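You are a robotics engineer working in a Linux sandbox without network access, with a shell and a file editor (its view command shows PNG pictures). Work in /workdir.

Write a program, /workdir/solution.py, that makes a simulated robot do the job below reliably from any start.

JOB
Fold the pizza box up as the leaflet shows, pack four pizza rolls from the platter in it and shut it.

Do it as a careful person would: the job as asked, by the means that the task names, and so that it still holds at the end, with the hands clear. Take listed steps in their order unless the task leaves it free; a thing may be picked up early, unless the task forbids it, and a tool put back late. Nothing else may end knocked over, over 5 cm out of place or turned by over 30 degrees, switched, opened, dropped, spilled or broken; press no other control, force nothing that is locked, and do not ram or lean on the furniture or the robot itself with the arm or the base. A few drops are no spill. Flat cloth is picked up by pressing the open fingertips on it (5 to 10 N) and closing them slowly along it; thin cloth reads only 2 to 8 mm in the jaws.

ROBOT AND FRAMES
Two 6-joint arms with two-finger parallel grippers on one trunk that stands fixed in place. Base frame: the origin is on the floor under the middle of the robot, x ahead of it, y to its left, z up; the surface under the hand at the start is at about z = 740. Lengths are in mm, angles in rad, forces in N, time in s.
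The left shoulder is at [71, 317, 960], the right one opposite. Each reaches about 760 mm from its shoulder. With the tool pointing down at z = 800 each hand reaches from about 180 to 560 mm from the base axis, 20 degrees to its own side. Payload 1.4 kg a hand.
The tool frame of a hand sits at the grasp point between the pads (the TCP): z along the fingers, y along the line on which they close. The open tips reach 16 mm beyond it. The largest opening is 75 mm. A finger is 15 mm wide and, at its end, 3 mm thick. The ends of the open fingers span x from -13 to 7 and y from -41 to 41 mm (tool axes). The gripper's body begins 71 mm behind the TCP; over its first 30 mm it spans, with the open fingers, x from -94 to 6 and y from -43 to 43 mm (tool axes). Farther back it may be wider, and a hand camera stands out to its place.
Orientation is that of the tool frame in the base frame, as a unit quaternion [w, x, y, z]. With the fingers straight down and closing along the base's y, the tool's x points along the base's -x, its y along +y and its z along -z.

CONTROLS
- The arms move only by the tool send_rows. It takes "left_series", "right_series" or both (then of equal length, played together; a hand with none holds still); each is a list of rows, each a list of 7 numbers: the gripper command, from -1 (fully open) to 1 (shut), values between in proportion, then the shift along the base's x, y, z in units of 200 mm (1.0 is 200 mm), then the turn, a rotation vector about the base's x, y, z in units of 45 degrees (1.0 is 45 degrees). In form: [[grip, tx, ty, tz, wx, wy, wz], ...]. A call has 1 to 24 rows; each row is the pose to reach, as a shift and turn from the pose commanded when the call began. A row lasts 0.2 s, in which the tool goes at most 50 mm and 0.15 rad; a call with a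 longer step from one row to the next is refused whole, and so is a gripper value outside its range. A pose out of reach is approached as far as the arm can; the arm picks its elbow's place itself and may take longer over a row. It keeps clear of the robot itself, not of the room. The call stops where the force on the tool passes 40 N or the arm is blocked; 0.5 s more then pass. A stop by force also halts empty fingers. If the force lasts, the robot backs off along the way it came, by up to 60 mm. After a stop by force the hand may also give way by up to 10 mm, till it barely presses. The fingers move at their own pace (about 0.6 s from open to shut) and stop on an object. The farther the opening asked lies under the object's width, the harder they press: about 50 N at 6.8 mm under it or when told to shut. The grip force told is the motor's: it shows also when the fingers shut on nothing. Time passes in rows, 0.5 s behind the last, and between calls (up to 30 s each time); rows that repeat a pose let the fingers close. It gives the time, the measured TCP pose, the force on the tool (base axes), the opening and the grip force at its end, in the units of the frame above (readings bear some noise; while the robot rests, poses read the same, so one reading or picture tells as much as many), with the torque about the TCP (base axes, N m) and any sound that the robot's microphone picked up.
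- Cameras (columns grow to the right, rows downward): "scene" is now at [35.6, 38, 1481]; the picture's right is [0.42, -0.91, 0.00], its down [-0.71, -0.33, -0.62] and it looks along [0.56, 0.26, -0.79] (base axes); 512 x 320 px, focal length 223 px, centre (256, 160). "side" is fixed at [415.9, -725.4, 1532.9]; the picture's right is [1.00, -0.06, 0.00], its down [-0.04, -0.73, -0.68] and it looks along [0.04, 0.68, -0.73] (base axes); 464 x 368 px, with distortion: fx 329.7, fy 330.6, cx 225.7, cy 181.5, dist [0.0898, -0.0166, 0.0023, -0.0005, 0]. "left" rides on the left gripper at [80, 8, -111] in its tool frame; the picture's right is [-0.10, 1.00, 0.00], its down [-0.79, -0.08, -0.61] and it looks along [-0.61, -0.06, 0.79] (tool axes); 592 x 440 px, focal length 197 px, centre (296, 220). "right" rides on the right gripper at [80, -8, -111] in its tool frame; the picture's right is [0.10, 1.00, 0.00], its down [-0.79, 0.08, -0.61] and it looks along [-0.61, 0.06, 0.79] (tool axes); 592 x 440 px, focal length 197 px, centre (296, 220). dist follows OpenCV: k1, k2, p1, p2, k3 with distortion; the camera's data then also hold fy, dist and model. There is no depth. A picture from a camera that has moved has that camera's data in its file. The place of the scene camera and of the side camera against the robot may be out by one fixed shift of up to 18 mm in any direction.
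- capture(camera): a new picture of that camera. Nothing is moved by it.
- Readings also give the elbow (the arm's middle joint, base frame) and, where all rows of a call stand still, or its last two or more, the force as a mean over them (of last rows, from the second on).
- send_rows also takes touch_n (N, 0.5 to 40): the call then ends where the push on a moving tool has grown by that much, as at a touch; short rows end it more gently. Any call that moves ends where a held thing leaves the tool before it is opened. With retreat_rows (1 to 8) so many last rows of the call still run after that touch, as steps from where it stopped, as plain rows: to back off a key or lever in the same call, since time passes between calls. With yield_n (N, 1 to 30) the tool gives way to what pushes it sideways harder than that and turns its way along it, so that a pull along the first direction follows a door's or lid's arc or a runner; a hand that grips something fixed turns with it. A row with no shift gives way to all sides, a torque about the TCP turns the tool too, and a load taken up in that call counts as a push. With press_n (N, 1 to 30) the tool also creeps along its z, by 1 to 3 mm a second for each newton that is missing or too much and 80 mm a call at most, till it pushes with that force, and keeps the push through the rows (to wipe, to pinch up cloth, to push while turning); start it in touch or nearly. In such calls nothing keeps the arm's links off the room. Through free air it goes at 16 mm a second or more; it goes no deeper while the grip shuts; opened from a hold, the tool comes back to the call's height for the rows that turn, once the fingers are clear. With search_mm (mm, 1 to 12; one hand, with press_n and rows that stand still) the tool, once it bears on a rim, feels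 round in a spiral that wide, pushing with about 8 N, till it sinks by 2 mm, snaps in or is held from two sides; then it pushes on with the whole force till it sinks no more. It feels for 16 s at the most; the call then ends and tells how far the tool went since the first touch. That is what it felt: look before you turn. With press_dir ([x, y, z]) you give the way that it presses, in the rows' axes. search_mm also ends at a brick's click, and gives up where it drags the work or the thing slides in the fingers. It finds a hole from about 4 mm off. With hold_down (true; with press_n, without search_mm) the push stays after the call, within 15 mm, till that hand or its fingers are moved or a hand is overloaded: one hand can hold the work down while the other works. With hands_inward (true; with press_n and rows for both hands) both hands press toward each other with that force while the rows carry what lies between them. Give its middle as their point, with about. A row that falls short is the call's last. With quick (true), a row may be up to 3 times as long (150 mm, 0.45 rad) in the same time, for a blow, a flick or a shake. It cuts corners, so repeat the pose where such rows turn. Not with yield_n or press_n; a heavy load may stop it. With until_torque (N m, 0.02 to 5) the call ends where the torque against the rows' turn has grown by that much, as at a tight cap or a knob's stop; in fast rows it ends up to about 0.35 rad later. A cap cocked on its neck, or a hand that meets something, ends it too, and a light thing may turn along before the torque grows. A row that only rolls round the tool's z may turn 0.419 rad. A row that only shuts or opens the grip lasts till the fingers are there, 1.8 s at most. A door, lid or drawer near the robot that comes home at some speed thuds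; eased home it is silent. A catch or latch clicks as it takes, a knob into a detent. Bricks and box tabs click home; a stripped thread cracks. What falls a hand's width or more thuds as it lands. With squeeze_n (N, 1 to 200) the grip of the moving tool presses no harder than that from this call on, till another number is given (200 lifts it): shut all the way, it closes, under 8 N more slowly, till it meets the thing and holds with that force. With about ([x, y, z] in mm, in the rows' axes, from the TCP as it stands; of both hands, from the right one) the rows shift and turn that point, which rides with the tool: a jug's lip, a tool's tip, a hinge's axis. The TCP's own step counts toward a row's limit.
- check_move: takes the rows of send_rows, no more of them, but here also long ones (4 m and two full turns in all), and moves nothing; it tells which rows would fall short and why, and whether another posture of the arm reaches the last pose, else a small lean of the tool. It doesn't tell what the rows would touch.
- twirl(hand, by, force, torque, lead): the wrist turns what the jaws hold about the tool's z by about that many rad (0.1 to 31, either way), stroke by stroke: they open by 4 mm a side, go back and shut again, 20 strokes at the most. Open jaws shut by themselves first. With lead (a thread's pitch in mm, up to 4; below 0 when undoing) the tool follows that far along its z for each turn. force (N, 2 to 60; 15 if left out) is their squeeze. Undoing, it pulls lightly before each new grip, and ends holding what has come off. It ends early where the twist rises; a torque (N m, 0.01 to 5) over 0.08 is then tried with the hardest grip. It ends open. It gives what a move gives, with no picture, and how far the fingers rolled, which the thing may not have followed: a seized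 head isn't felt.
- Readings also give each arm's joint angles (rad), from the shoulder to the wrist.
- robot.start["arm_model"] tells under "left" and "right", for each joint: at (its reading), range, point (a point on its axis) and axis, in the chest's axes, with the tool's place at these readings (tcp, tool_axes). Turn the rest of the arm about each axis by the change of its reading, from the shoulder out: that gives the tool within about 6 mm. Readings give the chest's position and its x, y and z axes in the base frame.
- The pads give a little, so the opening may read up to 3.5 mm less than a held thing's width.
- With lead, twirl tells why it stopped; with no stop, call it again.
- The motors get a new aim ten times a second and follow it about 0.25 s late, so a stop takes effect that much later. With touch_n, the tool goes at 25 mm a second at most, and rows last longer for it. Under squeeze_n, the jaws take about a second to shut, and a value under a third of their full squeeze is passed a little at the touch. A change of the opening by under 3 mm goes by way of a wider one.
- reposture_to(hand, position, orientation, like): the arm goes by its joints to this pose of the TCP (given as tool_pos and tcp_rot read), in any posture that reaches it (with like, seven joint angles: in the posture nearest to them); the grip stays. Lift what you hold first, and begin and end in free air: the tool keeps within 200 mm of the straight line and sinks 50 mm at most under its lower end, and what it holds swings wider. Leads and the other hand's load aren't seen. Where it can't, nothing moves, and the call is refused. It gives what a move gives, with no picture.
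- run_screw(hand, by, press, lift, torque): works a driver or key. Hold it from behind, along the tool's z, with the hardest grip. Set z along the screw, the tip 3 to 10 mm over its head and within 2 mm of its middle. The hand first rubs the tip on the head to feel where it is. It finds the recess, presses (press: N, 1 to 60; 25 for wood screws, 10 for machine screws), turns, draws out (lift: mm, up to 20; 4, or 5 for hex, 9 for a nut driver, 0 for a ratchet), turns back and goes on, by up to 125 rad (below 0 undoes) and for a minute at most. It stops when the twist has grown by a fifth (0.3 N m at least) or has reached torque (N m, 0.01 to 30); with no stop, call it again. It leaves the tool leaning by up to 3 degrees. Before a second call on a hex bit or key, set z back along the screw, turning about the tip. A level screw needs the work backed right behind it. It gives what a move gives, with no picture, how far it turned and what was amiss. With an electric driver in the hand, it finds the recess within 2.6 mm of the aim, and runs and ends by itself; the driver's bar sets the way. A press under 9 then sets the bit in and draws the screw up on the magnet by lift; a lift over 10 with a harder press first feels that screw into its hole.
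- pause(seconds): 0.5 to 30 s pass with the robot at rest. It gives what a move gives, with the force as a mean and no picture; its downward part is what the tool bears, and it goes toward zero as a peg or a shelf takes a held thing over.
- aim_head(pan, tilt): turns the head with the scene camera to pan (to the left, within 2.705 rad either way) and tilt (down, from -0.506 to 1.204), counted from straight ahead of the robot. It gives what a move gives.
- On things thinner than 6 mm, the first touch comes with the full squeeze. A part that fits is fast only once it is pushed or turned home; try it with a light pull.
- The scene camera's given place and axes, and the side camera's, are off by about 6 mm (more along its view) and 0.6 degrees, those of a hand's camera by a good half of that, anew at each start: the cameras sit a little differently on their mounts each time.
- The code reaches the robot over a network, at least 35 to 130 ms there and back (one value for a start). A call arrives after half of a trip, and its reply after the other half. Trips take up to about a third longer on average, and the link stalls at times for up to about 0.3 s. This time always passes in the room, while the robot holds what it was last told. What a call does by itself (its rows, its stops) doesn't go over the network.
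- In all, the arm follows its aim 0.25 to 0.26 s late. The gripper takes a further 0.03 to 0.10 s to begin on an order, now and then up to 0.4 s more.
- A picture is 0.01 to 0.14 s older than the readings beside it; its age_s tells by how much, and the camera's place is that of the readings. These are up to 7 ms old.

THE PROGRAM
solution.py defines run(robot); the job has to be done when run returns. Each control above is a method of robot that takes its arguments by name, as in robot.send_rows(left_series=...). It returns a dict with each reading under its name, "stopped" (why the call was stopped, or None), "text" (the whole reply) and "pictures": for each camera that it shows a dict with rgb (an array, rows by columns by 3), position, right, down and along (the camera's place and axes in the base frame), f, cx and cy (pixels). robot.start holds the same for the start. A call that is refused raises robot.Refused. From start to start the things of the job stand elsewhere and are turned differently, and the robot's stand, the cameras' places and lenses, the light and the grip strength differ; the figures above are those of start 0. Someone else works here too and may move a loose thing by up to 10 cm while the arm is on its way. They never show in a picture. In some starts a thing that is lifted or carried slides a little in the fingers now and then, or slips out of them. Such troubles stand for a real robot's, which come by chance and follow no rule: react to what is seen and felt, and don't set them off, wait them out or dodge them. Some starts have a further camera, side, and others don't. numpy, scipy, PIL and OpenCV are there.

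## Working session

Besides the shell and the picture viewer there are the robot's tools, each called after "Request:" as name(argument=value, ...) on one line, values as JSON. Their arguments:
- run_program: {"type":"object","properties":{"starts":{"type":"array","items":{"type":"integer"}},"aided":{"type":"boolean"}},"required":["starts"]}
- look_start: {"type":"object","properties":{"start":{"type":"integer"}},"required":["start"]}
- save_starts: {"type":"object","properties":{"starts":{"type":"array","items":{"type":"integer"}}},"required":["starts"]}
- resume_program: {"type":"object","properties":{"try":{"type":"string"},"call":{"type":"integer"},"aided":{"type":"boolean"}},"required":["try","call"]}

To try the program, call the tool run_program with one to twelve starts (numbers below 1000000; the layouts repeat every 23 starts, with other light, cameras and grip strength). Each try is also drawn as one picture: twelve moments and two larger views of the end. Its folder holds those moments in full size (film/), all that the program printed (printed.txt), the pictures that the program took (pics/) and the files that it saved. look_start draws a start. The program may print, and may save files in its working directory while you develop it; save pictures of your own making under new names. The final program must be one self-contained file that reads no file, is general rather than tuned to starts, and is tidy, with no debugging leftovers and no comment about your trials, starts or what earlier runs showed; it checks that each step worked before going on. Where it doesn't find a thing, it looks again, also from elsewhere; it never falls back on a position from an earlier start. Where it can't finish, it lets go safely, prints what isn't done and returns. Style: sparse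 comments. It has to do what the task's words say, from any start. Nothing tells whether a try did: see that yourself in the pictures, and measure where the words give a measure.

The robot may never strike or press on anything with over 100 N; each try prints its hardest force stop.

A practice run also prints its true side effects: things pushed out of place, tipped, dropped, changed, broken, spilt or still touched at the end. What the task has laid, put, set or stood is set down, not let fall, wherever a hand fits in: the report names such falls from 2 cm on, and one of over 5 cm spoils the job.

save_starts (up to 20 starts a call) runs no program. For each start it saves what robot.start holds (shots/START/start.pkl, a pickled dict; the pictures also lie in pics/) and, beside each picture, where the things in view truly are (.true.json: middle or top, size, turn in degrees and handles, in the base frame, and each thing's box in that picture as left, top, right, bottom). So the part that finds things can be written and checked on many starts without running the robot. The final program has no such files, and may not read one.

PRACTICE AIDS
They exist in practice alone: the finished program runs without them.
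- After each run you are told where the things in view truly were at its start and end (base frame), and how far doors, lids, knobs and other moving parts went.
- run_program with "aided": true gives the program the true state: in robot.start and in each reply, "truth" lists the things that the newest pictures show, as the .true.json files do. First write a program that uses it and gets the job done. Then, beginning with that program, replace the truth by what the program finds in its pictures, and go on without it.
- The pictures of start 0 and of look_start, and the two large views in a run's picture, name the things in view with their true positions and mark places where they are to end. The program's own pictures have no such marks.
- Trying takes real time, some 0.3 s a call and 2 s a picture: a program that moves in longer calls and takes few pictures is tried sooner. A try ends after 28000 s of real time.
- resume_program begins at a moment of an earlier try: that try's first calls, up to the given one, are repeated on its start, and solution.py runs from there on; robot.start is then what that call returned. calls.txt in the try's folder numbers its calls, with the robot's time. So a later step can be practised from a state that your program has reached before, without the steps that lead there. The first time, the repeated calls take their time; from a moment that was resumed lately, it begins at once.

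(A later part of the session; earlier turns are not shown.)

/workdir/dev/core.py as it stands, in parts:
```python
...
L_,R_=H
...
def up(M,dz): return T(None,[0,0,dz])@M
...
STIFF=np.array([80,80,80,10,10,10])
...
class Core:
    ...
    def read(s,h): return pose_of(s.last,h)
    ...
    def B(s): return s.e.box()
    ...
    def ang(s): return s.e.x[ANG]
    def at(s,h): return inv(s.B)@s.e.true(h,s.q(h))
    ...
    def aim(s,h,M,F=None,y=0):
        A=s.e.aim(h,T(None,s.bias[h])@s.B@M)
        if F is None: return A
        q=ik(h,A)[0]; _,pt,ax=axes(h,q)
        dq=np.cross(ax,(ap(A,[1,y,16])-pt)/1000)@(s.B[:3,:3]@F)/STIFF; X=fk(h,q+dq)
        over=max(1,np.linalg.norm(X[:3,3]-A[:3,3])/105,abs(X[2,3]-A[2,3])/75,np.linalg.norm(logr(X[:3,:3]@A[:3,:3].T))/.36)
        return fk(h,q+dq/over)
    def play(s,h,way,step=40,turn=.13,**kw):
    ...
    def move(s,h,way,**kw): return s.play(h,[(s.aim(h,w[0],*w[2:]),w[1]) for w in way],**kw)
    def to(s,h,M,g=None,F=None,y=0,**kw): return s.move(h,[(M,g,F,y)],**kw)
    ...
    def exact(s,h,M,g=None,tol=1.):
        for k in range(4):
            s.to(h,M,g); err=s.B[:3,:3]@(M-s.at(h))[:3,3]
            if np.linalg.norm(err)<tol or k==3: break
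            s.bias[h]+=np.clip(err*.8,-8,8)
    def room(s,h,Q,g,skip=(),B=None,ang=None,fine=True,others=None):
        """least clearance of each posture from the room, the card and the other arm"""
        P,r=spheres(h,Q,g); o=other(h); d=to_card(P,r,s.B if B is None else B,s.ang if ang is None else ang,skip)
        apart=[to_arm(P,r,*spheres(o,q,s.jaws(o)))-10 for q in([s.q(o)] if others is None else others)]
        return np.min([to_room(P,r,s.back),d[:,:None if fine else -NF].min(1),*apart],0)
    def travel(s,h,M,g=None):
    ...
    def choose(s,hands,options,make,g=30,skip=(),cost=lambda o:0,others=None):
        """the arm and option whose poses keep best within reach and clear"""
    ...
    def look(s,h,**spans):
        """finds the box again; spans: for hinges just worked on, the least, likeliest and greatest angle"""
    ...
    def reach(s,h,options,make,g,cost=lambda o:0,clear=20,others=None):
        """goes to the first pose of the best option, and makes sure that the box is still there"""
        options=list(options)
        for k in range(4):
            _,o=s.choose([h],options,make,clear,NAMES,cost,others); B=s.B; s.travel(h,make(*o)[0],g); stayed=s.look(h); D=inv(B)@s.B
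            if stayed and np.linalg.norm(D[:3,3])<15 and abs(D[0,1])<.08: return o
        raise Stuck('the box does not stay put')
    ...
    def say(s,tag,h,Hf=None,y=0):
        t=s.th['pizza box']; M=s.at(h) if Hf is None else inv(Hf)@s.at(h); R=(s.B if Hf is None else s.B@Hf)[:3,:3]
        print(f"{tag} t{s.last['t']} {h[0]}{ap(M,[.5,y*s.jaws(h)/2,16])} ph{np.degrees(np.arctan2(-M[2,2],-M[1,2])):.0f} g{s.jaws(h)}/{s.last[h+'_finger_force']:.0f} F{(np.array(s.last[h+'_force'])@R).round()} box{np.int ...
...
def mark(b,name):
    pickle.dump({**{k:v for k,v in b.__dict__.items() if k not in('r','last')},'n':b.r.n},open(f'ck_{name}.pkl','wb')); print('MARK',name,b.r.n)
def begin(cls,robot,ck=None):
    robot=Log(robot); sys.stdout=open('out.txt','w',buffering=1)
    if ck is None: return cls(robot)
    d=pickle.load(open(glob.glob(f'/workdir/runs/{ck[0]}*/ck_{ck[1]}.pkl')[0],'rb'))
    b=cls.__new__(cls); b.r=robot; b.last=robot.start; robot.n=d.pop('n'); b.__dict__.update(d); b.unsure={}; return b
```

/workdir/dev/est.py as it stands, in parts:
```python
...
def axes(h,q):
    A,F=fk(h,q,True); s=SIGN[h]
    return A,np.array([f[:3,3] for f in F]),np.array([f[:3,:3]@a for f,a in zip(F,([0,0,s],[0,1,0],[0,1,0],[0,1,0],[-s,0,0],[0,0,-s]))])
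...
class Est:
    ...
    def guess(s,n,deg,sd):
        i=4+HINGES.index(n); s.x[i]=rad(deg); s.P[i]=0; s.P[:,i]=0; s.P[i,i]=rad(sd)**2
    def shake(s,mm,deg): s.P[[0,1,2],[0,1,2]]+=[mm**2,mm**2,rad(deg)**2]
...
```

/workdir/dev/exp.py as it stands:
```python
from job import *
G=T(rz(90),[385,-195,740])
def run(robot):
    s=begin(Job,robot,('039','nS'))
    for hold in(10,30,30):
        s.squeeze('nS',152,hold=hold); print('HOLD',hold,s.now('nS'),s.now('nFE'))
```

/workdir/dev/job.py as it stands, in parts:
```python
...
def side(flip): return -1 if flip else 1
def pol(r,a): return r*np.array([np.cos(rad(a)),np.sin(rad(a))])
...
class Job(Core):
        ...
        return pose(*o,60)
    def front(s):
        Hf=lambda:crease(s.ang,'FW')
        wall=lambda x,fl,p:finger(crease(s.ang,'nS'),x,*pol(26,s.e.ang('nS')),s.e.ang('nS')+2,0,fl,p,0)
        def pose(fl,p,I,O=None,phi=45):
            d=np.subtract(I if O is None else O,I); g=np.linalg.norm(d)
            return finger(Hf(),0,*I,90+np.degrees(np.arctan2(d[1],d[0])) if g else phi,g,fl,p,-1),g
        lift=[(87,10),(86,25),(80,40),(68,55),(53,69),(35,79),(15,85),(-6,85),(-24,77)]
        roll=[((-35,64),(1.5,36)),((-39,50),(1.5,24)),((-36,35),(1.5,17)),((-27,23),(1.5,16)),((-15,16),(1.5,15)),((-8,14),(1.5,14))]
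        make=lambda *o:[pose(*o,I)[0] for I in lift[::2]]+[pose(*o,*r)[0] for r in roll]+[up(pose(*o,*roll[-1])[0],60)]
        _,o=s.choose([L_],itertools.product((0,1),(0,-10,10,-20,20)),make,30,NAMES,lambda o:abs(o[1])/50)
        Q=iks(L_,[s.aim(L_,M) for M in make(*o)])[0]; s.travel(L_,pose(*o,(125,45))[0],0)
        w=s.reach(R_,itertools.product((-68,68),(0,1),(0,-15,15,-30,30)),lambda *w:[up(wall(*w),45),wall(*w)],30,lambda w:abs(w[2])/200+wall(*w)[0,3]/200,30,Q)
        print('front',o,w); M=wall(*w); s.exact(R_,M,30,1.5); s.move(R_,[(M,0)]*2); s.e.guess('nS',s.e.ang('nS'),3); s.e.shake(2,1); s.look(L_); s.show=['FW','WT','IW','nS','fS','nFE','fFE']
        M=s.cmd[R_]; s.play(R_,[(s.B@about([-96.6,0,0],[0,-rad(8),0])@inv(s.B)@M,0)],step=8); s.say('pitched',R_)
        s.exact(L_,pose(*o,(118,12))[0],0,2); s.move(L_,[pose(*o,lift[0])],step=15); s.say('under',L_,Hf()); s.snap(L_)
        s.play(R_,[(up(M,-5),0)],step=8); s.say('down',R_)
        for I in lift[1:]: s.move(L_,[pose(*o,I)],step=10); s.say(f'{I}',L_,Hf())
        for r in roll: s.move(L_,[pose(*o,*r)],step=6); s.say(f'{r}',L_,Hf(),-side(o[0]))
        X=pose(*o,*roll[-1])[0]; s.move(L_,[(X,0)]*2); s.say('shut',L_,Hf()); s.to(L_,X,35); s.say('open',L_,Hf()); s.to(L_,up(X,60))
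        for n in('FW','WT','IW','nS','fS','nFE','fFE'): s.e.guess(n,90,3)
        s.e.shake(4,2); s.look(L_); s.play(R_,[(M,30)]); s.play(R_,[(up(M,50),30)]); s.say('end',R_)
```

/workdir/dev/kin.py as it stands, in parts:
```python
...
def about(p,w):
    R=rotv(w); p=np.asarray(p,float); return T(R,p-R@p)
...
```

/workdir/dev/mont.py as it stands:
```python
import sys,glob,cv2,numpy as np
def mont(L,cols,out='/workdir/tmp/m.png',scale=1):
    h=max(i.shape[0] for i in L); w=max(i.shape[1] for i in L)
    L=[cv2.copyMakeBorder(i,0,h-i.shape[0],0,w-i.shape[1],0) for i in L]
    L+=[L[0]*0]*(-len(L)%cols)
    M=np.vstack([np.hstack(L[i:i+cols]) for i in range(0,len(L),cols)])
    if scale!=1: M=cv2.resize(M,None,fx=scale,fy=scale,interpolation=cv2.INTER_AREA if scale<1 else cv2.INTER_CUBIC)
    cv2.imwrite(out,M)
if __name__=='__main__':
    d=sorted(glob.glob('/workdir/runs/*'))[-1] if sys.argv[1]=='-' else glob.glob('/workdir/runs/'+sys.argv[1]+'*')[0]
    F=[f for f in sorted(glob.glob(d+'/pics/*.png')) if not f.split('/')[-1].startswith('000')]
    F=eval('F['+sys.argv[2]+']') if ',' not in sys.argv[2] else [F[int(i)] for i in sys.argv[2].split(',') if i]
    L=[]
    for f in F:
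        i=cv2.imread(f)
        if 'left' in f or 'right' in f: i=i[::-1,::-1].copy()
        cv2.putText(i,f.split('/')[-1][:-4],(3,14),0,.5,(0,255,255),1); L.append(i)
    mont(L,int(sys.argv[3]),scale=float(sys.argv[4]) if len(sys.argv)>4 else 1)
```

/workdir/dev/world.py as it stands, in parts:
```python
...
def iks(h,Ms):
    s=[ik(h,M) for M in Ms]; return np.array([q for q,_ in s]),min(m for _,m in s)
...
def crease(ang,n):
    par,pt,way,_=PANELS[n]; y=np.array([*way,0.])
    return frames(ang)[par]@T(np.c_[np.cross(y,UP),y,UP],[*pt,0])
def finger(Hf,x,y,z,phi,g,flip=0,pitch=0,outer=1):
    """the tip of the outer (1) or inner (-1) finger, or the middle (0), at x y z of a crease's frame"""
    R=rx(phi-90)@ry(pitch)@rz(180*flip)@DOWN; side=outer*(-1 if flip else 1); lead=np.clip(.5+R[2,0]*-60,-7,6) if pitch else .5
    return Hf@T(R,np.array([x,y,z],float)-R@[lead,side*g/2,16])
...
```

```bash
cd /workdir; cat dev/est.py; cat dev/kin.py
```

```text
from kin import *
import cv2
from scipy.ndimage import map_coordinates
H=('left','right')
def camT(p):
    U,_,V=np.linalg.svd(np.c_[p['right'],p['down'],p['along']]); return T(U@V,p['position'])
def proj(p,Pc): return Pc[...,:2]/np.maximum(Pc[...,2:],1)*p['f']+[p['cx']-.5,p['cy']-.5]
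def both(half): return half+[(x,-y) for x,y in half[::-1]]
# name: parent, point on the crease, way from the crease into the panel, outline
PANELS={'base':(None,(0,0),(1,0),both([(96.6,91.6),(-96.6,91.6)])),
 'FW':('base',(96.6,0),(1,0),both([(144.7,92.5),(96.6,92.5)])),
 'WT':('FW',(144.7,0),(1,0),both([(151.3,88.5),(144.7,88.5)])),
 'IW':('WT',(151.3,0),(1,0),both([(196.5,33),(199.5,35),(199.5,66.5),(196.5,68.5),(196.5,86.5),(151.3,88.5)])),
 'BW':('base',(-96.6,0),(-1,0),both([(-96.6,91.6),(-144.7,91.6)])),
 'LID':('BW',(-144.7,0),(-1,0),both([(-144.7,87),(-328,87)])),
 'FL':('LID',(-328,0),(-1,0),both([(-328,81.5),(-367.3,71)]))}
for k,m in(('n',1),('f',-1)):
    for name,parent,pt,way,poly in(
        ('S','base',(0,91.6),(0,1),[(93.2,91.6),(93.2,140),(-93.4,140),(-93.4,91.6)]),
        ('FE',k+'S',(93.2,116),(1,0),[(93.2,94.9),(152.5,94.9),(152.5,127.3),(133.5,137.9),(93.2,137.9)]),
        ('BE',k+'S',(-93.4,116),(-1,0),[(-93.4,138),(-130,138),(-149,127.5),(-149,94.7),(-93.4,94.7)]),
        ('W','LID',(-236,87),(0,1),[(-150,87),(-153,96),(-159,104),(-169,112.5),(-180,119.5),(-196,126.8),(-305,126.8),(-321.5,87)])):
        PANELS[k+name]=(parent,(pt[0],m*pt[1]),(way[0],m*way[1]),[(x,m*y) for x,y in poly][::m])
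NAMES=list(PANELS); HINGES=NAMES[1:]
UP=np.array([0,0,1.])
def frames(ang):
    """flat blank coordinates -> box frame, for each panel; the card's middle plane is z = 0"""
    F={'base':T(None,[0,0,1.5])}
    for n,a in zip(HINGES,ang):
        par,pt,way,_=PANELS[n]; F[n]=F[par]@about([*pt,0],np.cross([*way,0],UP)*a)
    return F
def build():
    P=[];N=[];I=[];K=[];hull=[]
    for i,n in enumerate(NAMES):
        par,pt,way,poly=PANELS[n]; rings=[poly]
        if n=='base': rings+=[[(87.5,m*32),(87.5,m*68.5),(91.4,m*68.5),(91.4,m*32)][::m] for m in(1,-1)]
        lines=[PANELS[c][1:3] for c in HINGES if PANELS[c][0]==n]
        for ring in rings:
            for a,b in zip(ring,ring[1:]+ring[:1]):
                a,b=np.array(a,float),np.array(b,float); l=np.linalg.norm(b-a); d=(b-a)/l
                on=lambda pt,way:abs((a-pt)@way)+abs((b-pt)@way)<.1
                if any(on(*ln) for ln in lines): continue
                cnt=int(l/4)
                for t in(np.arange(cnt)+.5)/max(cnt,1):
                    P.append([*(a+(b-a)*t),0]); N.append([d[1],-d[0],0]); I.append(i); K.append(par is not None and on(pt,way))
        v=cv2.convexHull(np.float32(poly))[:,0].astype(float); e=np.roll(v,-1,0)-v; nn=np.c_[e[:,1],-e[:,0]]/np.linalg.norm(e,axis=1)[:,None]
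        nn*=np.sign(((v-v.mean(0))*nn).sum(1))[:,None]; hull.append((nn,(nn*v).sum(1)))
    return np.array(P),np.array(N),np.array(I),np.array(K),hull
EP,EN,EI,ECREASE,HULL=build()
def under(n,root): return n is not None and(n==root or under(PANELS[n][0],root))
MOVES=np.array([[under(n,h) for h in HINGES] for n in NAMES])
def cast(Fw,eye,P):
    """for rays from eye through P: distance past P of the hit on each panel (inf: none)"""
    out=np.full((len(P),len(NAMES)),np.inf); D=np.linalg.norm(P-eye,axis=1)
    for i,(A,(nn,c)) in enumerate(zip(Fw,HULL)):
        e=(eye-A[:3,3])@A[:3,:3]; d=(P-eye)@A[:3,:3]; t=-e[2]/(d[:,2]+1e-9)
        hit=(t>0)&((e[:2]+t[:,None]*d[:,:2])@nn.T<c).all(1); out[hit,i]=((t-1)*D)[hit]
    return out
def edges(B,ang,eye):
    F=frames(ang); Fw=np.array([B@F[n] for n in NAMES]); A=Fw[EI]
    P=np.einsum('nij,nj->ni',A[:,:3,:3],EP)+A[:,:3,3]; N=np.einsum('nij,nj->ni',A[:,:3,:3],EN); Z=A[:,:3,2]
    view=eye-P; view/=np.linalg.norm(view,axis=1)[:,None]
    face=(Z*view).sum(1); Zc=Z*np.sign(face)[:,None]*1.5
    P1=P+Zc; P2=np.where(((N*view).sum(1)>0)[:,None],P-Zc,P1); D=np.cross(Z,N)
    out=np.cross(D,view); out/=np.linalg.norm(out,axis=1)[:,None]+1e-9; out*=np.sign((out*N).sum(1))[:,None]
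    hit=cast(Fw,eye,P1); hit[np.arange(len(P)),EI]=np.inf
    seen=(hit.min(1)>-3)&~ECREASE
    back=cast(Fw,eye,P2+out*1.5); back[np.arange(len(P)),EI]=np.inf
    free=np.isinf(back.min(1))|((back.min(1)<5)&(abs(face)>.2))
    return P1,P2,D,out,seen,free,Fw
def axes(h,q):
    A,F=fk(h,q,True); s=SIGN[h]
    return A,np.array([f[:3,3] for f in F]),np.array([f[:3,:3]@a for f,a in zip(F,([0,0,s],[0,1,0],[0,1,0],[0,1,0],[-s,0,0],[0,0,-s]))])
def colours(rgb):
    """masks of the blue table and of whitish things, whatever the colour cast"""
    R,G,B=cv2.GaussianBlur(rgb.astype(np.float32),(0,0),1.2).transpose(2,0,1); lev=np.percentile(R,97); white=(R>.85*lev)&(R<250)
    blue=(B-R)/(B+R+10); green=(G-(R+B)/2)/(G+10); blue-=np.median(blue[white]); green-=np.median(green[white])
    return (blue>.1)&(B>.3*lev),(blue<.085)&(blue>-.11)&(abs(green)<.05)&(R>.45*lev)
def samples(ang):
    """points on the card, and points on the table around it"""
    F=frames(ang); g=np.stack(np.meshgrid(np.arange(-396,240,16.),np.arange(-168,169,16.)),-1).reshape(-1,2); on=[]; foot=np.zeros((340,640),np.uint8)
    for n,(nn,c) in zip(NAMES,HULL):
        k=(g@nn.T-c).max(1)<-3; on.append(ap(F[n],np.c_[g[k],np.zeros(k.sum())]))
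        cv2.fillPoly(foot,[np.int32(ap(F[n],[(*v,0) for v in PANELS[n][3]])[:,:2]+[400,170])],1)
    d=cv2.distanceTransform(1-foot,cv2.DIST_L2,3)[np.int_(g[:,1]+170),np.int_(g[:,0]+400)]; k=(d>4)&(d<36)
    return np.vstack(on),np.c_[g[k],np.zeros(k.sum())]
def locate(pic,C,ang,around,reach,turn,count=4):
    """the likeliest places (x, y, yaw) of the box in a picture"""
    on,off=samples(ang); P=np.vstack([on,off]); ring=np.arange(len(P))>=len(on); Ci=inv(C); h,w=pic.g.shape
    table,card=(m&(pic.hidden==0) for m in colours(pic.p['rgb'])); value=np.pad(np.float32([card-3.*table,1.5*table-.7*card]),((0,0),(1,1),(1,1)))
    def rate(centre,reach,step,turn,dturn):
        d=np.arange(-reach,reach+.1,step); xy=np.stack(np.meshgrid(d,d),-1).reshape(-1,2)+centre[:2]; out=[]; shift=np.float32(np.c_[xy,np.full(len(xy),740)]@Ci[:3,:3].T+Ci[:3,3])
        for a in centre[2]+rad(np.arange(-turn,turn+.1,dturn)):
            u=proj(pic.p,shift[:,None]+np.float32(P@(Ci[:3,:3]@rotv([0,0,a])).T)[None])+1.5
            out.append(np.c_[value[np.int_(ring),np.clip(u[...,1],0,h+1).astype(int),np.clip(u[...,0],0,w+1).astype(int)].sum(1),xy,np.full(len(xy),a)])
        return np.vstack(out)
    rated=rate(np.array(around),reach,14,turn,5); best=[]
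    for k in range(count):
        top=rated[rated[:,0].argmax(),1:]; fine=rate(top,12,4,4.5,1.5); best.append(fine[fine[:,0].argmax()])
        rated=rated[np.linalg.norm((rated[:,1:]-top)*[1,1,150],axis=1)>40]
    return sorted(best,key=lambda t:-t[0])
class Pic:
    def __init__(s,p,hidden):
        s.p=p; s.hidden=hidden; im=p['rgb'].astype(np.float32); s.g=cv2.GaussianBlur(im[...,0],(0,0),.7)
        s.lev=np.percentile(s.g,85)
        s.dark=hidden|cv2.dilate(cv2.morphologyEx((im.max(2)<.42*s.lev).astype(np.uint8),cv2.MORPH_OPEN,np.ones((6,6))),np.ones((7,7)))
    def search(s,x,n,rg,free):
        R=np.ceil(rg.max())+1; t=np.arange(-R,R+.1,.5); X=x[:,None]+t[None,:,None]*n[:,None]
        G=map_coordinates(s.g,[X[...,1],X[...,0]],order=1,cval=np.nan); K=map_coordinates(s.dark,[X[...,1],X[...,0]],order=0,cval=1)
        d=np.nan_to_num((G[:,:-2]-G[:,2:])/(G[:,:-2]+G[:,2:]+20)*2)*(K[:,1:-1]==0); t=t[1:-1]
        d=np.where(free[:,None],d,abs(d))
        k=np.clip((np.sqrt(np.maximum(d,0))*np.exp(-.5*(t/rg[:,None])**2)*(abs(t)<=rg[:,None])).argmax(1),1,len(t)-2); i=np.arange(len(k)); a,b,c=d[i,k-1],d[i,k],d[i,k+1]
        ok=(b>np.where(free,.06,.035))&(b>=a*.9)&(b>=c*.9)&(a>0)&(c>0)&(K[:,len(t)//2+1]==0)
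        return t[k]+np.clip(.25*(a-c)/np.minimum(a-2*b+c,-1e-6),-.5,.5),ok*b,K[:,len(t)//2+1]==0
def gravity(h,q):
    _,pt,ax=axes(h,q); _,F=fk(h,q,True); out=np.zeros(6)
    for i,c,m in((1,[0,0,132],1.3),(2,[122,0,55],1.),(3,[0,0,-50],.45),(4,[0,0,-10],.4),(5,[-10,0,-75],.75)):
        out[:i+1]+=(np.cross(ap(F[i],c)-pt[:i+1],[0,0,-9.81e-3*m])*ax[:i+1]).sum(1)
    return (out-[0,10.5,5,0,0,0])[1:5]
# state: box x, y, yaw, table height; hinges; then for each arm its errors
BOX,ANG=slice(0,4),slice(4,18); NX=66
def part(a,b): return {h:slice(18+24*i+a,18+24*i+b) for i,h in enumerate(H)}
OFF,PLAY,CAM,SHIFT,TILT,SAG=part(0,6),part(6,12),part(12,15),part(15,18),part(18,20),part(20,24)
SPLAY=rad([.2,.15,.2,.45,.45,.35])
class Est:
    def __init__(s,start):
        s.x=np.zeros(NX); sd=np.zeros(NX); s.x[3]=740; sd[BOX]=[18,18,.04,1.5]; sd[ANG]=1e-3
        for h in H:
            sd[OFF[h]]=rad([.8,.8,.8,3,2,3.5]); sd[PLAY[h]]=SPLAY; sd[CAM[h]]=rad(.4); sd[SHIFT[h]]=15; sd[TILT[h]]=rad(.5); sd[SAG[h]]=rad([.04,.05,.25,.3])
            s.x[SAG[h]]=rad([.04,.06,.85,.85]); s.x[TILT[h]]=rad([0,-.6])
        sd[SHIFT['right']][:2]=1; s.P=np.diag(sd**2); s.TC={}; s.q={h:None for h in H}
    def box(s,x=None):
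        x=s.x if x is None else x
        return T(rotv([0,0,x[2]]),[x[0],x[1],x[3]])
    def ang(s,n): return np.degrees(s.x[4+HINGES.index(n)])
    def guess(s,n,deg,sd):
        i=4+HINGES.index(n); s.x[i]=rad(deg); s.P[i]=0; s.P[:,i]=0; s.P[i,i]=rad(sd)**2
    def shake(s,mm,deg): s.P[[0,1,2],[0,1,2]]+=[mm**2,mm**2,rad(deg)**2]
    def dq(s,h,q,x):
        return x[OFF[h]]+x[PLAY[h]]+np.r_[0,x[SAG[h]]*gravity(h,q),0]
    def mount(s,h,x): return T(None,x[SHIFT[h]])@about([400,0,760],[*x[TILT[h]],0])
    def true(s,h,q): return s.mount(h,s.x)@fk(h,q+s.dq(h,q,s.x))
    def aim(s,h,M):
        q=ik(h,inv(s.mount(h,s.x))@M)[0]; return fk(h,q-s.dq(h,q,s.x))
    def moved(s,h,q):
        if s.q[h] is not None:
            rho=np.ones(NX); rho[PLAY[h]]=np.exp(-abs(q-s.q[h])/.15-abs(q-s.q[h]).max()/1.)
            s.x*=rho; s.P*=np.outer(rho,rho); i=np.arange(NX)[PLAY[h]]; s.P[i,i]+=SPLAY**2*(1-rho[i]**2)
        s.q[h]=q; i=np.arange(NX)[ANG]; s.P[i,i]+=rad(.5)**2*(s.x[ANG]>.1)
    def camera(s,h,q,x):
        A,pt,ax=axes(h,q+s.dq(h,q,x)); M=s.mount(h,x); A=M@A
        return about(A[:3,3],A[:3,:3]@x[CAM[h]])@A@s.TC[h],A,ap(M,pt),ax@M[:3,:3].T
    def lines(s,h,q,p,x):
        C,A,pt,ax=s.camera(h,q,x); B=s.box(x); Ci=inv(C)
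        P1,P2,D,out,seen,free,Fw=edges(B,x[ANG],C[:3,3]); Pc=ap(Ci,P1); u=proj(p,Pc)
        seen&=(Pc[:,2]>25)&(u>2).all(1)&(u<np.array(p['rgb'].shape[1::-1])-3).all(1)
        t=proj(p,ap(Ci,P1+D*.5))-u; ln=np.linalg.norm(t,axis=1)+1e-9; n=np.c_[t[:,1],-t[:,0]]/ln[:,None]
        n*=np.sign(((proj(p,ap(Ci,P1+out*.5))-u)*n).sum(1))[:,None]
        w2=np.maximum(((proj(p,ap(Ci,P2))-u)*n).sum(1),0)
        z=np.maximum(Pc[:,2],1); g=(np.c_[n,-(n*Pc[:,:2]).sum(1)/z]*p['f']/z[:,None])@C[:3,:3].T
        mom=np.cross(P1,g); spin=lambda pt,ax:mom@ax.T-g@np.cross(ax,pt).T
        Jm=np.zeros((len(u),NX)); Jm[:,[0,1,3]]=g; Jm[:,2:3]=spin(B[None,:3,3],UP[None])
        hp=np.array([ap(f,[*PANELS[k][1],0]) for f,k in zip(Fw[1:],HINGES)]); ha=np.array([f[:3,:3]@np.cross([*PANELS[k][2],0],UP) for f,k in zip(Fw[1:],HINGES)])
        Jm[:,ANG]=spin(hp,ha)*MOVES[EI]
        Jm[:,OFF[h]]=Jm[:,PLAY[h]]=-spin(pt,ax); Jm[:,CAM[h]]=-spin(A[:3,3],A[:3,:3].T)
        Jm[:,SHIFT[h]]=-g; Jm[:,TILT[h]]=-spin([400,0,760],np.eye(3)[:2]); Jm[:,SAG[h]]=Jm[:,OFF[h]][:,1:5]*gravity(h,q)
        k=np.where(seen)[0]
        return k,u[k],n[k],w2[k],free[k],Jm[k],np.minimum(ln[k]*8/4,1)
    def place(s,xya,mm,deg):
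        s.x[:3]=xya; s.P[:3]=0; s.P[:,:3]=0; s.shake(mm,deg)
    def update(s,h,q,pic,skip=(),start=None,draw=None):
        """fits the card's outline to a picture; gives the points that fit, their share and the surprise"""
        x=(s.x if start is None else start).copy(); Pi=np.linalg.inv(s.P); Pn=s.P; use=np.array([not any(under(n,r) for r in skip) for n in NAMES])
        for loose in(1000,400,150,60,25,10,4,2,1,1):
            k,u,n,w2,free,Jm,dens=s.lines(h,q,pic.p,x)
            if len(k)<10: s.share={}; return 0,0,9
            rg=np.clip(3*np.sqrt(((Jm@Pn)*Jm).sum(1))+1.5+w2/2,2,45)
            if start is not None: rg=np.minimum(rg,6+w2/2)
            off,ok,clear=pic.search(u+n*w2[:,None]/2,n,rg,free); off+=w2/2; ok=(ok>0)&use[EI[k]]; clear&=use[EI[k]]
            dx=np.zeros(NX)
            for _ in range(4):
                r=off-Jm@dx; r=np.where(abs(r-w2)<abs(r),r-w2,r); sig=np.maximum(rg/4,.6)
                w=ok*dens/(1+(r/sig)**2)/(2.*loose)/(1+.3*w2)
                Hs=Pi+Jm.T@(Jm*w[:,None]); dx+=np.linalg.solve(Hs,Jm.T@(w*r)-Pi@(x+dx-s.x))
            x+=dx; Pn=np.linalg.inv(Hs)
        good=ok&(abs(r)<1.2); d=x-s.x; chi=d@Pi@d
        s.share={NAMES[i]:(int(good[EI[k]==i].sum()),int(clear[EI[k]==i].sum())) for i in set(EI[k])}
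        s.x,s.P=x,(Pn+Pn.T)/2
        if draw:
            im=cv2.resize(pic.p['rgb'][...,::-1],None,fx=2,fy=2,interpolation=cv2.INTER_CUBIC)
            for a,g,c in zip(u,good,clear): cv2.circle(im,tuple(int(v) for v in np.round(a*2+.5)),1,(0,200,0) if g else(0,0,255) if c else(255,100,0),-1)
            cv2.imwrite(draw,im[::-1,::-1])
        return int(good.sum()),round(float(good.sum()/max(clear.sum(),1)),2),round(float(chi),1)
    def scan(s,h,q,pic,name,angles):
        """how well the picture shows the outline with one hinge at each of these angles"""
        x=s.x.copy(); j=HINGES.index(name); out=[]
        for a in angles:
            x[4+j]=rad(a); k,u,n,w2,free,_,dens=s.lines(h,q,pic.p,x)
            if len(k)==0: out.append(0); continue
            off,edge,clear=pic.search(u+n*w2[:,None]/2,n,2.5+w2/2,free); r=np.maximum(abs(off)-w2/2,0)
            out.append((dens*(np.minimum(edge/.12,1)*np.exp(-r**2/8)-.5*clear)).sum())
        return np.array(out)
TIP=np.array([[5.6,38.5,15.6],[5.6,-38.5,15.6]])
def tip_px(p,TC,P):
    """end of the dark finger nearest to the tool point P, or None"""
    x=proj(p,ap(inv(TC),[P,np.add(P,[-5,0,-20])])); d=unit(x[0]-x[1]); e=np.array([-d[1],d[0]])
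    a=np.arange(-22,16,.25); b=np.arange(-16,16,.25); X=x[0]+a[:,None,None]*d+b[None,:,None]*e
    G=map_coordinates(p['rgb'].max(2).astype(np.float32),[X[...,1],X[...,0]],order=1)
    lo,hi=np.percentile(G,3),np.median(G[-30:])
    n,lab=cv2.connectedComponents((G<lo+.5*(hi-lo)).astype(np.uint8))
    if n<2 or hi-lo<50: return None
    m=lab==np.bincount(lab[0],minlength=n)[1:].argmax()+1; i=np.where(m.any(1))[0].max()
    if i>len(a)-8 or i<25 or m[i-10].sum()>30 or m[i-24].sum()>48 or m[i-8].sum()<8: return None
    return x[0]+a[i]*d+b[np.where(m[i-5:i+1])[1]].mean()*e
def hand_eye(pics,TC):
    """the camera's place on the hand, from where it shows the open fingertips"""
    t=[[u for u in(tip_px(p,TC,q) for p in pics) if u is not None] for q in TIP]
    if not(t[0] and t[1]): return None
    t=np.array([np.median(u,0) for u in t]); f=lambda x:(proj(pics[0],ap(inv(T(None,x)@TC),TIP))-t).ravel(); x=np.zeros(3)
    for _ in range(4): x-=np.linalg.lstsq(np.array([f(x+e*.1)-f(x) for e in np.eye(3)]).T*10,f(x),rcond=None)[0]
    return T(None,x)@TC if abs(f(x)).max()<1.5 else None
import numpy as np
from scipy.spatial.transform import Rotation as Rot
rad=np.radians
def unit(v):
    v=np.asarray(v,float); return v/np.linalg.norm(v)
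def rotv(w):
    w=np.asarray(w,float); a=np.sqrt(w@w)
    if a<1e-12: return np.eye(3)
    x,y,z=w/a; K=np.array([[0,-z,y],[z,0,-x],[-y,x,0]])
    return np.eye(3)+np.sin(a)*K+(1-np.cos(a))*K@K
def logr(R): return Rot.from_matrix(R).as_rotvec()
def rx(a): return rotv([rad(a),0,0])
def ry(a): return rotv([0,rad(a),0])
def rz(a): return rotv([0,0,rad(a)])
def T(R=None,p=(0,0,0)):
    M=np.eye(4); M[:3,3]=p
    if R is not None: M[:3,:3]=R
    return M
def inv(M): return T(M[:3,:3].T,-M[:3,:3].T@M[:3,3])
def ap(M,P): return np.asarray(P,float)@M[:3,:3].T+M[:3,3]
def about(p,w):
    R=rotv(w); p=np.asarray(p,float); return T(R,p-R@p)
DOWN=np.diag([-1.,1,-1])
J=[0,1,3,4,5,6]
class Chain:
    def __init__(s,start,h):
        m=start['arm_model'][h]; c=np.array(start['chest position'])
        s.q0=np.array(m['at'])[J]; s.lim=np.array(m['range'])[J]
        s.pt=np.array(m['point'])[J]+c; s.ax=np.array([unit(m['axis'][j]) for j in J])
        U,_,V=np.linalg.svd(np.array(m['tool_axes']).T)
        s.M=T(U@V,np.array(m['tcp'])+c)
    def fk(s,q,full=False):
        A=np.eye(4); P=[];W=[]
        for i in range(6):
            P.append(ap(A,s.pt[i])); W.append(A[:3,:3]@s.ax[i])
            A=A@about(s.pt[i],s.ax[i]*(q[i]-s.q0[i]))
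        A=A@s.M
        return (A,np.array(P),np.array(W)) if full else A
def pose_of(r,h):
    q=r[h+'_tcp_rot']; return T(Rot.from_quat([*q[1:],q[0]]).as_matrix(),r[h+'_tool_pos'])

SIGN={'left':-1,'right':1}
LIM=np.array([[-2.583,3.019],[-1.535,2.059],[.035,3.054],[-1.535,1.535],[.035,3.106],[-2.059,2.059]])
L1,L2,A2=264.,np.hypot(245,60),np.arctan2(60,245)
def ik(h,M):
    """joints and the least margin to a limit (rad); margin<0 where out of reach"""
    s=SIGN[h]; R=M[:3,:3]
    W=M[:3,3]+R@[-44,0,-166.3]-[60,-300*s,960]
    psi=np.arctan2(W[1],W[0])
    B=rotv([0,0,-psi])@R@DOWN
    al=np.arcsin(np.clip(-B[1,2],-1,1)); ph=np.arctan2(B[0,2],B[2,2]); be=np.arctan2(B[1,0],B[1,1])
    r=np.hypot(W[0],W[1])-20+74*np.sin(ph); z=W[2]+74*np.cos(ph)
    D=np.hypot(r,z); c=(D*D-L1*L1-L2*L2)/(2*L1*L2)
    e=np.arccos(np.clip(c,-1,1))
    q2=np.arctan2(r,z)-np.arctan2(L2*np.sin(e),L1+L2*np.cos(e))
    q3=e+A2
    q=np.array([s*psi,q2,q3,ph-q2-q3+np.pi,np.pi/2-s*al,-s*be])
    m=min((q-LIM[:,0]).min(),(LIM[:,1]-q).min(),(L1+L2-8-D)/100)
    return q,m
def fk(h,q,full=False):
    s=SIGN[h]; A=T(rotv([0,0,s*q[0]]),[60,-300*s,960]); F=[A]
    for p,w in(([20,0,0],[0,q[1],0]),([0,0,264],[0,q[2]-np.pi/2,0]),([245,0,60],[0,q[3]-np.pi/2,0]),([0,0,-74],[-s*(q[4]-np.pi/2),0,0]),([0,0,0],[0,0,-s*q[5]])):
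        A=A@T(rotv(w),p); F.append(A)
    A=A@T(DOWN,[-44,0,-166.3])
    return (A,F) if full else A
```

```bash
cd /workdir; ls tmp runs | head -120; cat dev/bot.py dev/v.py dev/o; cat tmp/tr.py; cat runs/044*/out.txt | tail -40
```

```text
runs:
003_start0
004_start0
005_start0
006_start0
006_start14
007_start0
008_start0
009_start0
010_start0
011_start0
012_start0
013_start12
014_start12
015_start12
016_start12
017_start12
018_start7
019_start7
020_start12
021_start12
022_start12
023_start12
024_start12
025_start12
026_start12
027_start12
028_start12
029_start12
030_start12
031_start12
032_start12
033_start1
033_start12
034_start12
035_start12
036_start12
037_start12
037_start35
038_start35
038_start58
039_start58
040_start58
041_start58
042_start58
043_start58
044_start58
045_start58

tmp:
a.py
arm.py
b.py
blk.py
c.py
cal.pkl
cal2.pkl
col.py
e.py
f.py
fe.py
g.py
hand.py
he.py
he2.py
k.py
l0.png
lay.py
loc.py
m.png
o0.png
o1.png
o10.png
o11.png
o12.png
o13.png
o14.png
o15.png
o16.png
o17.png
o18.png
o19.png
o2.png
o20.png
o21.png
o22.png
o23.png
o24.png
o25.png
o26.png
o27.png
o28.png
o29.png
o3.png
o30.png
o31.png
o4.png
o5.png
o6.png
o7.png
o8.png
o9.png
off.py
off2.py
pl.py
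plate.py
r18_0.png
r18_1.png
r18_2.png
r18_4.png
r19_0.png
r19_1.png
r19_2.png
r19_4.png
r20_0.png
r20_1.png
r20_2.png
r20_4.png
r21_0.png
r21_1.png
import pickle, numpy as np, cv2
from kin import *
H=('left','right')
class Log:
    def __init__(s,robot):
        s.r=robot; s.start=robot.start; s.Refused=robot.Refused; s.f=open('log.pkl','wb'); s.n=0
        s.put('start',{},robot.start)
    def put(s,name,kw,r):
        pickle.dump((name,kw,r),s.f); s.f.flush()
    def __getattr__(s,name):
        def f(**kw):
            r=getattr(s.r,name)(**kw); s.put(name,kw,r); s.n+=1; return r
        return f
def load(path):
    L=[]
    with open(path+'/log.pkl','rb') as f:
        while True:
            try: L.append(pickle.load(f))
            except EOFError: return L
def blend(A,B,t):
    return T(rotv(t*logr(B[:3,:3]@A[:3,:3].T))@A[:3,:3],A[:3,3]+t*(B[:3,3]-A[:3,3]))
class Bot:
    def __init__(s,robot):
        s.r=robot; s.last=robot.start
        s.cmd={h:pose_of(s.last,h) for h in H}; s.gap={h:s.last[h+'_finger_gap'] for h in H}
    def read(s,h): return pose_of(s.last,h)
    def rows(s,h,way,step,turn):
        A,g=s.cmd[h],s.gap[h]; out=[]
        for B,gb in way:
            gb=g if gb is None else gb
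            n=int(max(np.linalg.norm(B[:3,3]-A[:3,3])/step,np.linalg.norm(logr(B[:3,:3]@A[:3,:3].T))/turn))+1
            out+=[(blend(A,B,k/n),gb) for k in range(1,n+1)]
            A,g=B,gb
        return out
    def play(s,ways,step=40,turn=.13,**kw):
        R={h:s.rows(h,w,step,turn) for h,w in ways.items()}
        n=max(map(len,R.values()))
        for h in R:
            R[h]+=R[h][-1:]*(n-len(R[h]))
            m=min(ik(h,M)[1] for M,_ in R[h])
            if m<0: raise RuntimeError(f'REACH {h} {m:.3f}')
        size=-(-n//-(-n//23))
        for i in range(0,n,size):
            a={}
            for h in R:
                A=s.cmd[h]
                a[h+'_series']=[[float(np.clip(1-g/37.5,-1,1)),*map(float,(M[:3,3]-A[:3,3])/200),*map(float,logr(M[:3,:3]@A[:3,:3].T)/(np.pi/4))] for M,g in R[h][i:i+size]]
            r=s.last=s.r.send_rows(**a,**kw)
            for h in R: s.cmd[h],s.gap[h]=R[h][i:i+size][-1]
            extra=[l for l in r['text'].split('\n') if not l.startswith(('t:','left_','right_','chest','head','left joints','right joints','stops so'))]
            if extra: print('   >',r['t'],extra)
            if r['stopped'] or 'out of reach' in r['text']:
                for h in R: s.cmd[h]=s.read(h)
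                return False
        return True
    def go(s,h,M,gap=None,**kw): return s.play({h:[(M,gap)]},**kw)
    def snap(s,c):
        r=s.r.capture(camera=c); s.truth=r.get('truth'); return r['pictures'][c]
import sys,glob,cv2
sys.path.insert(0,'/workdir/dev')
from mont import mont
d=sorted(glob.glob('/workdir/runs/*'))[-1] if sys.argv[1]=='-' else sorted(glob.glob('/workdir/runs/'+sys.argv[1]+'*'))[0]
L=[]
for k in sys.argv[2].split(','):
    f=glob.glob(f'{d}/film/{int(k[1:]):02d}_*')[0] if k[0]=='f' else glob.glob(f'{d}/pics/{int(k[1:]):03d}_*.png')[0] if k[0]=='p' else f'{d}/o{int(k):02d}.png'
    i=cv2.imread(f)
    if k[0]=='p' and 'scene' not in f and 'side' not in f: i=i[::-1,::-1].copy()
    if k[0] not in 'fp': i=cv2.resize(i,None,fx=.5,fy=.5,interpolation=cv2.INTER_AREA)
    cv2.putText(i,k,(3,14),0,.5,(0,255,255),1); L.append(i)
mont(L,int(sys.argv[3]) if len(sys.argv)>3 else 2,scale=float(sys.argv[4]) if len(sys.argv)>4 else 1)
#!/bin/bash
d=$(ls -d /workdir/runs/* | tail -1); [ -n "$1" ] && [ "$1" != - ] && d=$(ls -d /workdir/runs/$1* | tail -1)
cut -c1-210 $d/out.txt | tail -n ${2:-200}; tail -5 $d/printed.txt | cut -c1-200
import sys; sys.path.insert(0,'/workdir/dev')
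from job import *
L=load(glob.glob('/workdir/runs/'+sys.argv[1]+'*')[0]); t0,t1=map(float,sys.argv[2:4]); h=sys.argv[4] if len(sys.argv)>4 else 'right'
for name,kw,r in L[1:]:
    if name!='send_rows' or not t0<=r['t']<=t1: continue
    b=[t for t in r['truth'] if t['name']=='pizza box']; A=pose_of(r,h)
    print(r['t'],len(kw.get(h+'_series',[])),A[:3,3],'z',A[:3,2]*57.3,'F',np.round(r[h+'_force']),'g',r[h+'_finger_gap'],r[h+'_finger_force'],b and(np.int_(b[0]['centre']),b[0]['yaw']))
hold t154.1 l[186.7   1.1   2.3] ph90 g0.0/34 F[ 1. -1.  8.] box[ 380 -194  741],2,0 fS=82
nFE 0 0 162 t171.3 r[57.8 82.3 30.2] ph90 g2.2/52 F[ 1. -1.  2.] box[ 378 -195  741],1,0 nFE=160 nS=91
ear nFE 81.0 84.0
fFE 1 24 162 t192.6 r[ 51.5 -75.3  30.3] ph90 g2.2/52 F[ 2. -1.  2.] box[ 380 -195  741],2,0 fFE=159 fS=90
ear fFE 85.0 84.5
fBE 1 0 162 t215.4 r[-51.7 -75.4  33. ] ph90 g2.2/52 F[-1.  1. -0.] box[ 379 -196  742],1,0 fBE=160 fS=89
ear fBE 86.0 83.9
nBE 0 0 162 t239.1 r[-57.5  80.3  32.3] ph90 g2.2/52 F[ 0. -1. -1.] box[ 380 -196  742],2,0 nBE=161 nS=90
ear nBE 85.0 84.9
MARK ears 160
front (0, -20) (-68, 1, 0)
  look 34 l [236, 226, 216] (261, 0.84, 2.1) hand [-0.2 -0.7  0. ] box [ 1.3  0.8 -0.5] nBE:84/71 
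pitched t255.5 r[-73.7  92.5  30.8] ph87 g2.2/52 F[3. 1. 3.] box[ 380 -197  755],2,8 nS=87 nFE=84 fFE=84
under t257.5 l[ 4.9 88.6 13.5] ph45 g0.0/35 F[-1.  2.  1.] box[ 380 -197  754],2,8 nS=87 fFE=84 nFE=84
down t258.6 r[-69.6  92.3  26.8] ph87 g2.2/52 F[-4. -1.  9.] box[ 380 -196  743],2,1 IW=4 WT=4 nS=88 FW=9 fFE=84 nFE=84
(86, 25) t259.6 l[ 3.5 92.6 18.5] ph47 g0.0/35 F[ 1. -1. -2.] box[ 381 -196  742],2,1 IW=4 WT=5 nS=87 FW=9 fFE=84 nFE=84
(80, 40) t260.5 l[ 2.9 90.8 30.4] ph48 g0.0/35 F[-2.  2. -4.] box[ 381 -196  744],2,1 IW=5 WT=6 nS=89 FW=12 fFE=84 nFE=84
(68, 55) t261.5 l[ 5.2 84.8 41.4] ph49 g0.0/35 F[-1.  4. -3.] box[ 382 -197  745],1,1 IW=8 WT=9 nS=89 FW=16 fFE=84 nFE=84
(53, 69) t262.7 l[10.  70.7 58.3] ph49 g0.0/34 F[-1.  4. -0.] box[ 383 -199  742],0,0 IW=9 WT=11 nS=87 FW=28 fFE=84 nFE=84
(35, 79) t263.9 l[ 9.3 47.1 72.5] ph48 g0.0/35 F[-1.  3. -0.] box[ 384 -200  742],0,0 IW=8 WT=9 nS=87 FW=47 fFE=84 nFE=85
(15, 85) t265.1 l[ 7.8 25.5 81.5] ph47 g0.0/35 F[-2.  3.  0.] box[ 384 -200  742],0,0 IW=7 WT=8 nS=87 FW=64 nFE=87 fFE=84
(-6, 85) t266.3 l[ 5.9  4.2 80.5] ph47 g0.0/34 F[ 2. -0. -1.] box[ 384 -200  742],0,0 IW=6 WT=7 FW=80 nS=87 nFE=89 fFE=88 fS=81
(-24, 77) t267.3 l[  7.1 -14.4  78.1] ph46 g0.0/35 F[-1.  4.  3.] box[ 384 -200  742],0,0 IW=8 WT=11 FW=91 nS=87 nFE=91 fFE=91 fS=81
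((-35, 64), (1.5, 36)) t268.9 l[ 10.3 -28.3  72.4] ph53 g45.5/0 F[-3.  6.  5.] box[ 387 -203  741],-1,0 WT=29 IW=12 FW=91 nS=87 nFE=106 fFE=96 fS=81
((-39, 50), (1.5, 24)) t270.0 l[ 10.5 -36.1  64. ] ph56 g48.5/0 F[-7.  9.  6.] box[ 387 -204  741],-1,0 WT=50 IW=12 FW=91 nS=87 nFE=109 fFE=98 fS=81
((-36, 35), (1.5, 17)) t271.0 l[ 10.7 -38.6  59.1] ph62 g41.4/0 F[-0.  3.  7.] box[ 387 -204  741],-1,0 WT=60 IW=15 FW=91 nS=87 nFE=109 fFE=99 fS=83
((-27, 23), (1.5, 16)) t272.2 l[ 11.1 -38.1  55.1] ph73 g29.2/0 F[-7. 10.  8.] box[ 387 -204  741],-1,0 WT=65 IW=18 FW=91 nS=87 nFE=105 fFE=99 fS=85
((-15, 16), (1.5, 15)) t273.2 l[ 12.7 -28.5  53.8] ph83 g16.3/0 F[-4.  7.  8.] box[ 387 -204  741],-1,0 WT=68 IW=17 FW=91 nS=87 nFE=102 fFE=99 fS=85
((-8, 14), (1.5, 14)) t274.0 l[ 14.2 -25.   53.8] ph86 g8.5/0 F[-4.  5. 10.] box[ 387 -204  741],-1,0 WT=68 IW=16 FW=91 nS=87 nFE=100 fFE=98 fS=85
shut t275.2 l[ 14.9 -22.9  54.9] ph85 g0.0/40 F[-1.  2.  9.] box[ 387 -204  741],-1,0 WT=68 IW=15 FW=89 nS=87 nFE=91 fFE=97 fS=85
open t276.2 l[ 13.5 -13.1  51.4] ph88 g34.8/0 F[-2.  1.  8.] box[ 387 -204  741],-1,0 WT=74 IW=18 FW=91 nS=87 nFE=96 fFE=98 fS=87
  look 35 l [102, 78, 78, 62, -6, -46, 77] (135, 0.7, 13.4) hand [-1.3  3.2 -4.4] box [-3.5  4.5 -2.7] IW:90/11 WT:90/47 nBE:84/71 FW:92/76 nS:94/87 fS:87/82 
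end t280.6 r[-78.7  89.1  74. ] ph88 g30.0/0 F[-2. -4. -1.] box[ 387 -214  741],-1,0 IW=10 WT=45 FW=69 nS=84 nFE=89 fFE=88 fS=82
MARK front 192
```

View /workdir/start0/pics/000_scene.png

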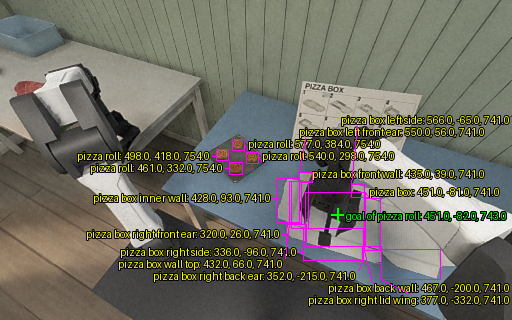

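```bash
cd /workdir; python3 - <<'E'
import re
p='dev/core.py'; s=open(p).read()
s=s.replace("    def room(s,h,Q,g,","""    def lag(s,h): return ik(h,s.cmd[h])[0]-s.q(h)
    def push(s,h,dq,y=0):
        \"\"\"the force at the fingertip that such a lag of the joints stands for\"\"\"
        A,pt,ax=axes(h,s.q(h)); Jt=np.cross(ax,(ap(A,[1,y,16])-pt)/1000)
        return np.linalg.lstsq(Jt/STIFF[:,None]**.5,dq*STIFF**.5,rcond=None)[0]@s.B[:3,:3]
    def follow(s,h,M,g=None,most=18,tol=2.,tries=3,step=12,**kw):
        \"\"\"goes to a pose against whatever resists, with a limited force\"\"\"
        q=ik(h,s.aim(h,M))[0]
        for k in range(tries):
            dq=s.lag(h); dq*=min(1,most/np.linalg.norm(s.push(h,dq)))
            if not s.play(h,[(fk(h,q+dq),g)],step=step,**kw): return False
            if np.linalg.norm(ap(M,[1,0,16])-ap(s.at(h),[1,0,16]))<tol: return True
        return False
    def room(s,h,Q,g,""")
open(p,'w').write(s)
p='dev/job.py'; s=open(p).read()
i=s.index("    def front(s):")
s=s[:i]+'''    def front(s):
        Hf=lambda:crease(s.ang,'FW')
        wall=lambda x,fl,p:finger(crease(s.ang,'nS'),x,*pol(26,s.e.ang('nS')),s.e.ang('nS')+2,0,fl,p,0)
        def pose(fl,p,I,O=None,phi=45):
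            d=np.subtract(I if O is None else O,I); g=np.linalg.norm(d)
            return finger(Hf(),0,*I,90+np.degrees(np.arctan2(d[1],d[0])) if g else phi,g,fl,p,-1),g
        def tip(fw,wt,iw,r=28): return pol(48.1,fw)+pol(6.6,fw+wt)+pol(r,fw+wt+iw)+pol(1.5,fw+wt+iw-90)
        lift=[(87,10)]+[tip(a,8,6)+pol(3,a-90) for a in(10,25,40,55,70,85)]+[tip(90,20,10)+[2,1]]
        roll=[(tip(89,35,12),(8,32)),(tip(85,55,15),(8,28)),(tip(86,70,25),(4,25)),(tip(87,75,45),(3.5,21)),(tip(88,80,60),(3,19)),(tip(89,82,78),(2,18)),(tip(89,85,92),(2,18))]
        make=lambda *o:[pose(*o,I)[0] for I in lift[::2]]+[pose(*o,*r)[0] for r in roll]+[up(pose(*o,*roll[-1])[0],60)]
        _,o=s.choose([L_],itertools.product((0,1),(0,-10,10,-20,20)),make,30,NAMES,lambda o:abs(o[1])/50)
        Q=iks(L_,[s.aim(L_,M) for M in make(*o)])[0]; s.travel(L_,pose(*o,(125,45))[0],0)
        w=s.reach(R_,itertools.product((-68,68),(0,1),(0,-15,15,-30,30)),lambda *w:[up(wall(*w),45),wall(*w)],30,lambda w:abs(w[2])/200+wall(*w)[0,3]/200,30,Q)
        print('front',o,w); M=wall(*w); s.exact(R_,M,30,1.5); s.move(R_,[(M,0)]*2); s.e.guess('nS',s.e.ang('nS'),3); s.e.shake(2,1); s.look(L_); s.show=['FW','WT','IW','nS','fS','nFE','fFE']
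        M=s.cmd[R_]; s.play(R_,[(s.B@about([-96.6,0,0],[0,-rad(8),0])@inv(s.B)@M,0)],step=8); s.say('pitched',R_)
        s.exact(L_,pose(*o,(118,12))[0],0,2); s.move(L_,[pose(*o,lift[0])],step=15); s.say('under',L_,Hf())
        s.play(R_,[(up(M,-5),0)],step=8); s.say('down',R_)
        for I in lift[1:]: s.follow(L_,*pose(*o,I),tol=4,tries=2); s.say(f'{I.round()}',L_,Hf())
        for r in roll: s.follow(L_,*pose(*o,*r),tol=3); s.say(f'{r[0].round()} {s.push(L_,s.lag(L_)).round()}',L_,Hf(),-side(o[0]))
        X=pose(*o,*roll[-1])[0]; s.play(L_,[(s.cmd[L_],0)]*2); s.say('shut',L_,Hf()); s.to(L_,X,35); s.say('open',L_,Hf()); s.to(L_,up(X,60))
        for n in('FW','WT','IW','nS','fS','nFE','fFE'): s.e.guess(n,90,3)
        s.e.shake(4,2); s.look(L_); s.play(R_,[(M,30)]); s.play(R_,[(up(M,50),30)]); s.say('end',R_)
'''
open(p,'w').write(s)
open('dev/exp.py','w').write('''from job import *
G=T(rz(90),[385,-195,740])
def run(robot):
    s=begin(Job,robot,('044','ears'))
    s.front(); mark(s,'front')
''')
E
```

```text
(no output)
```

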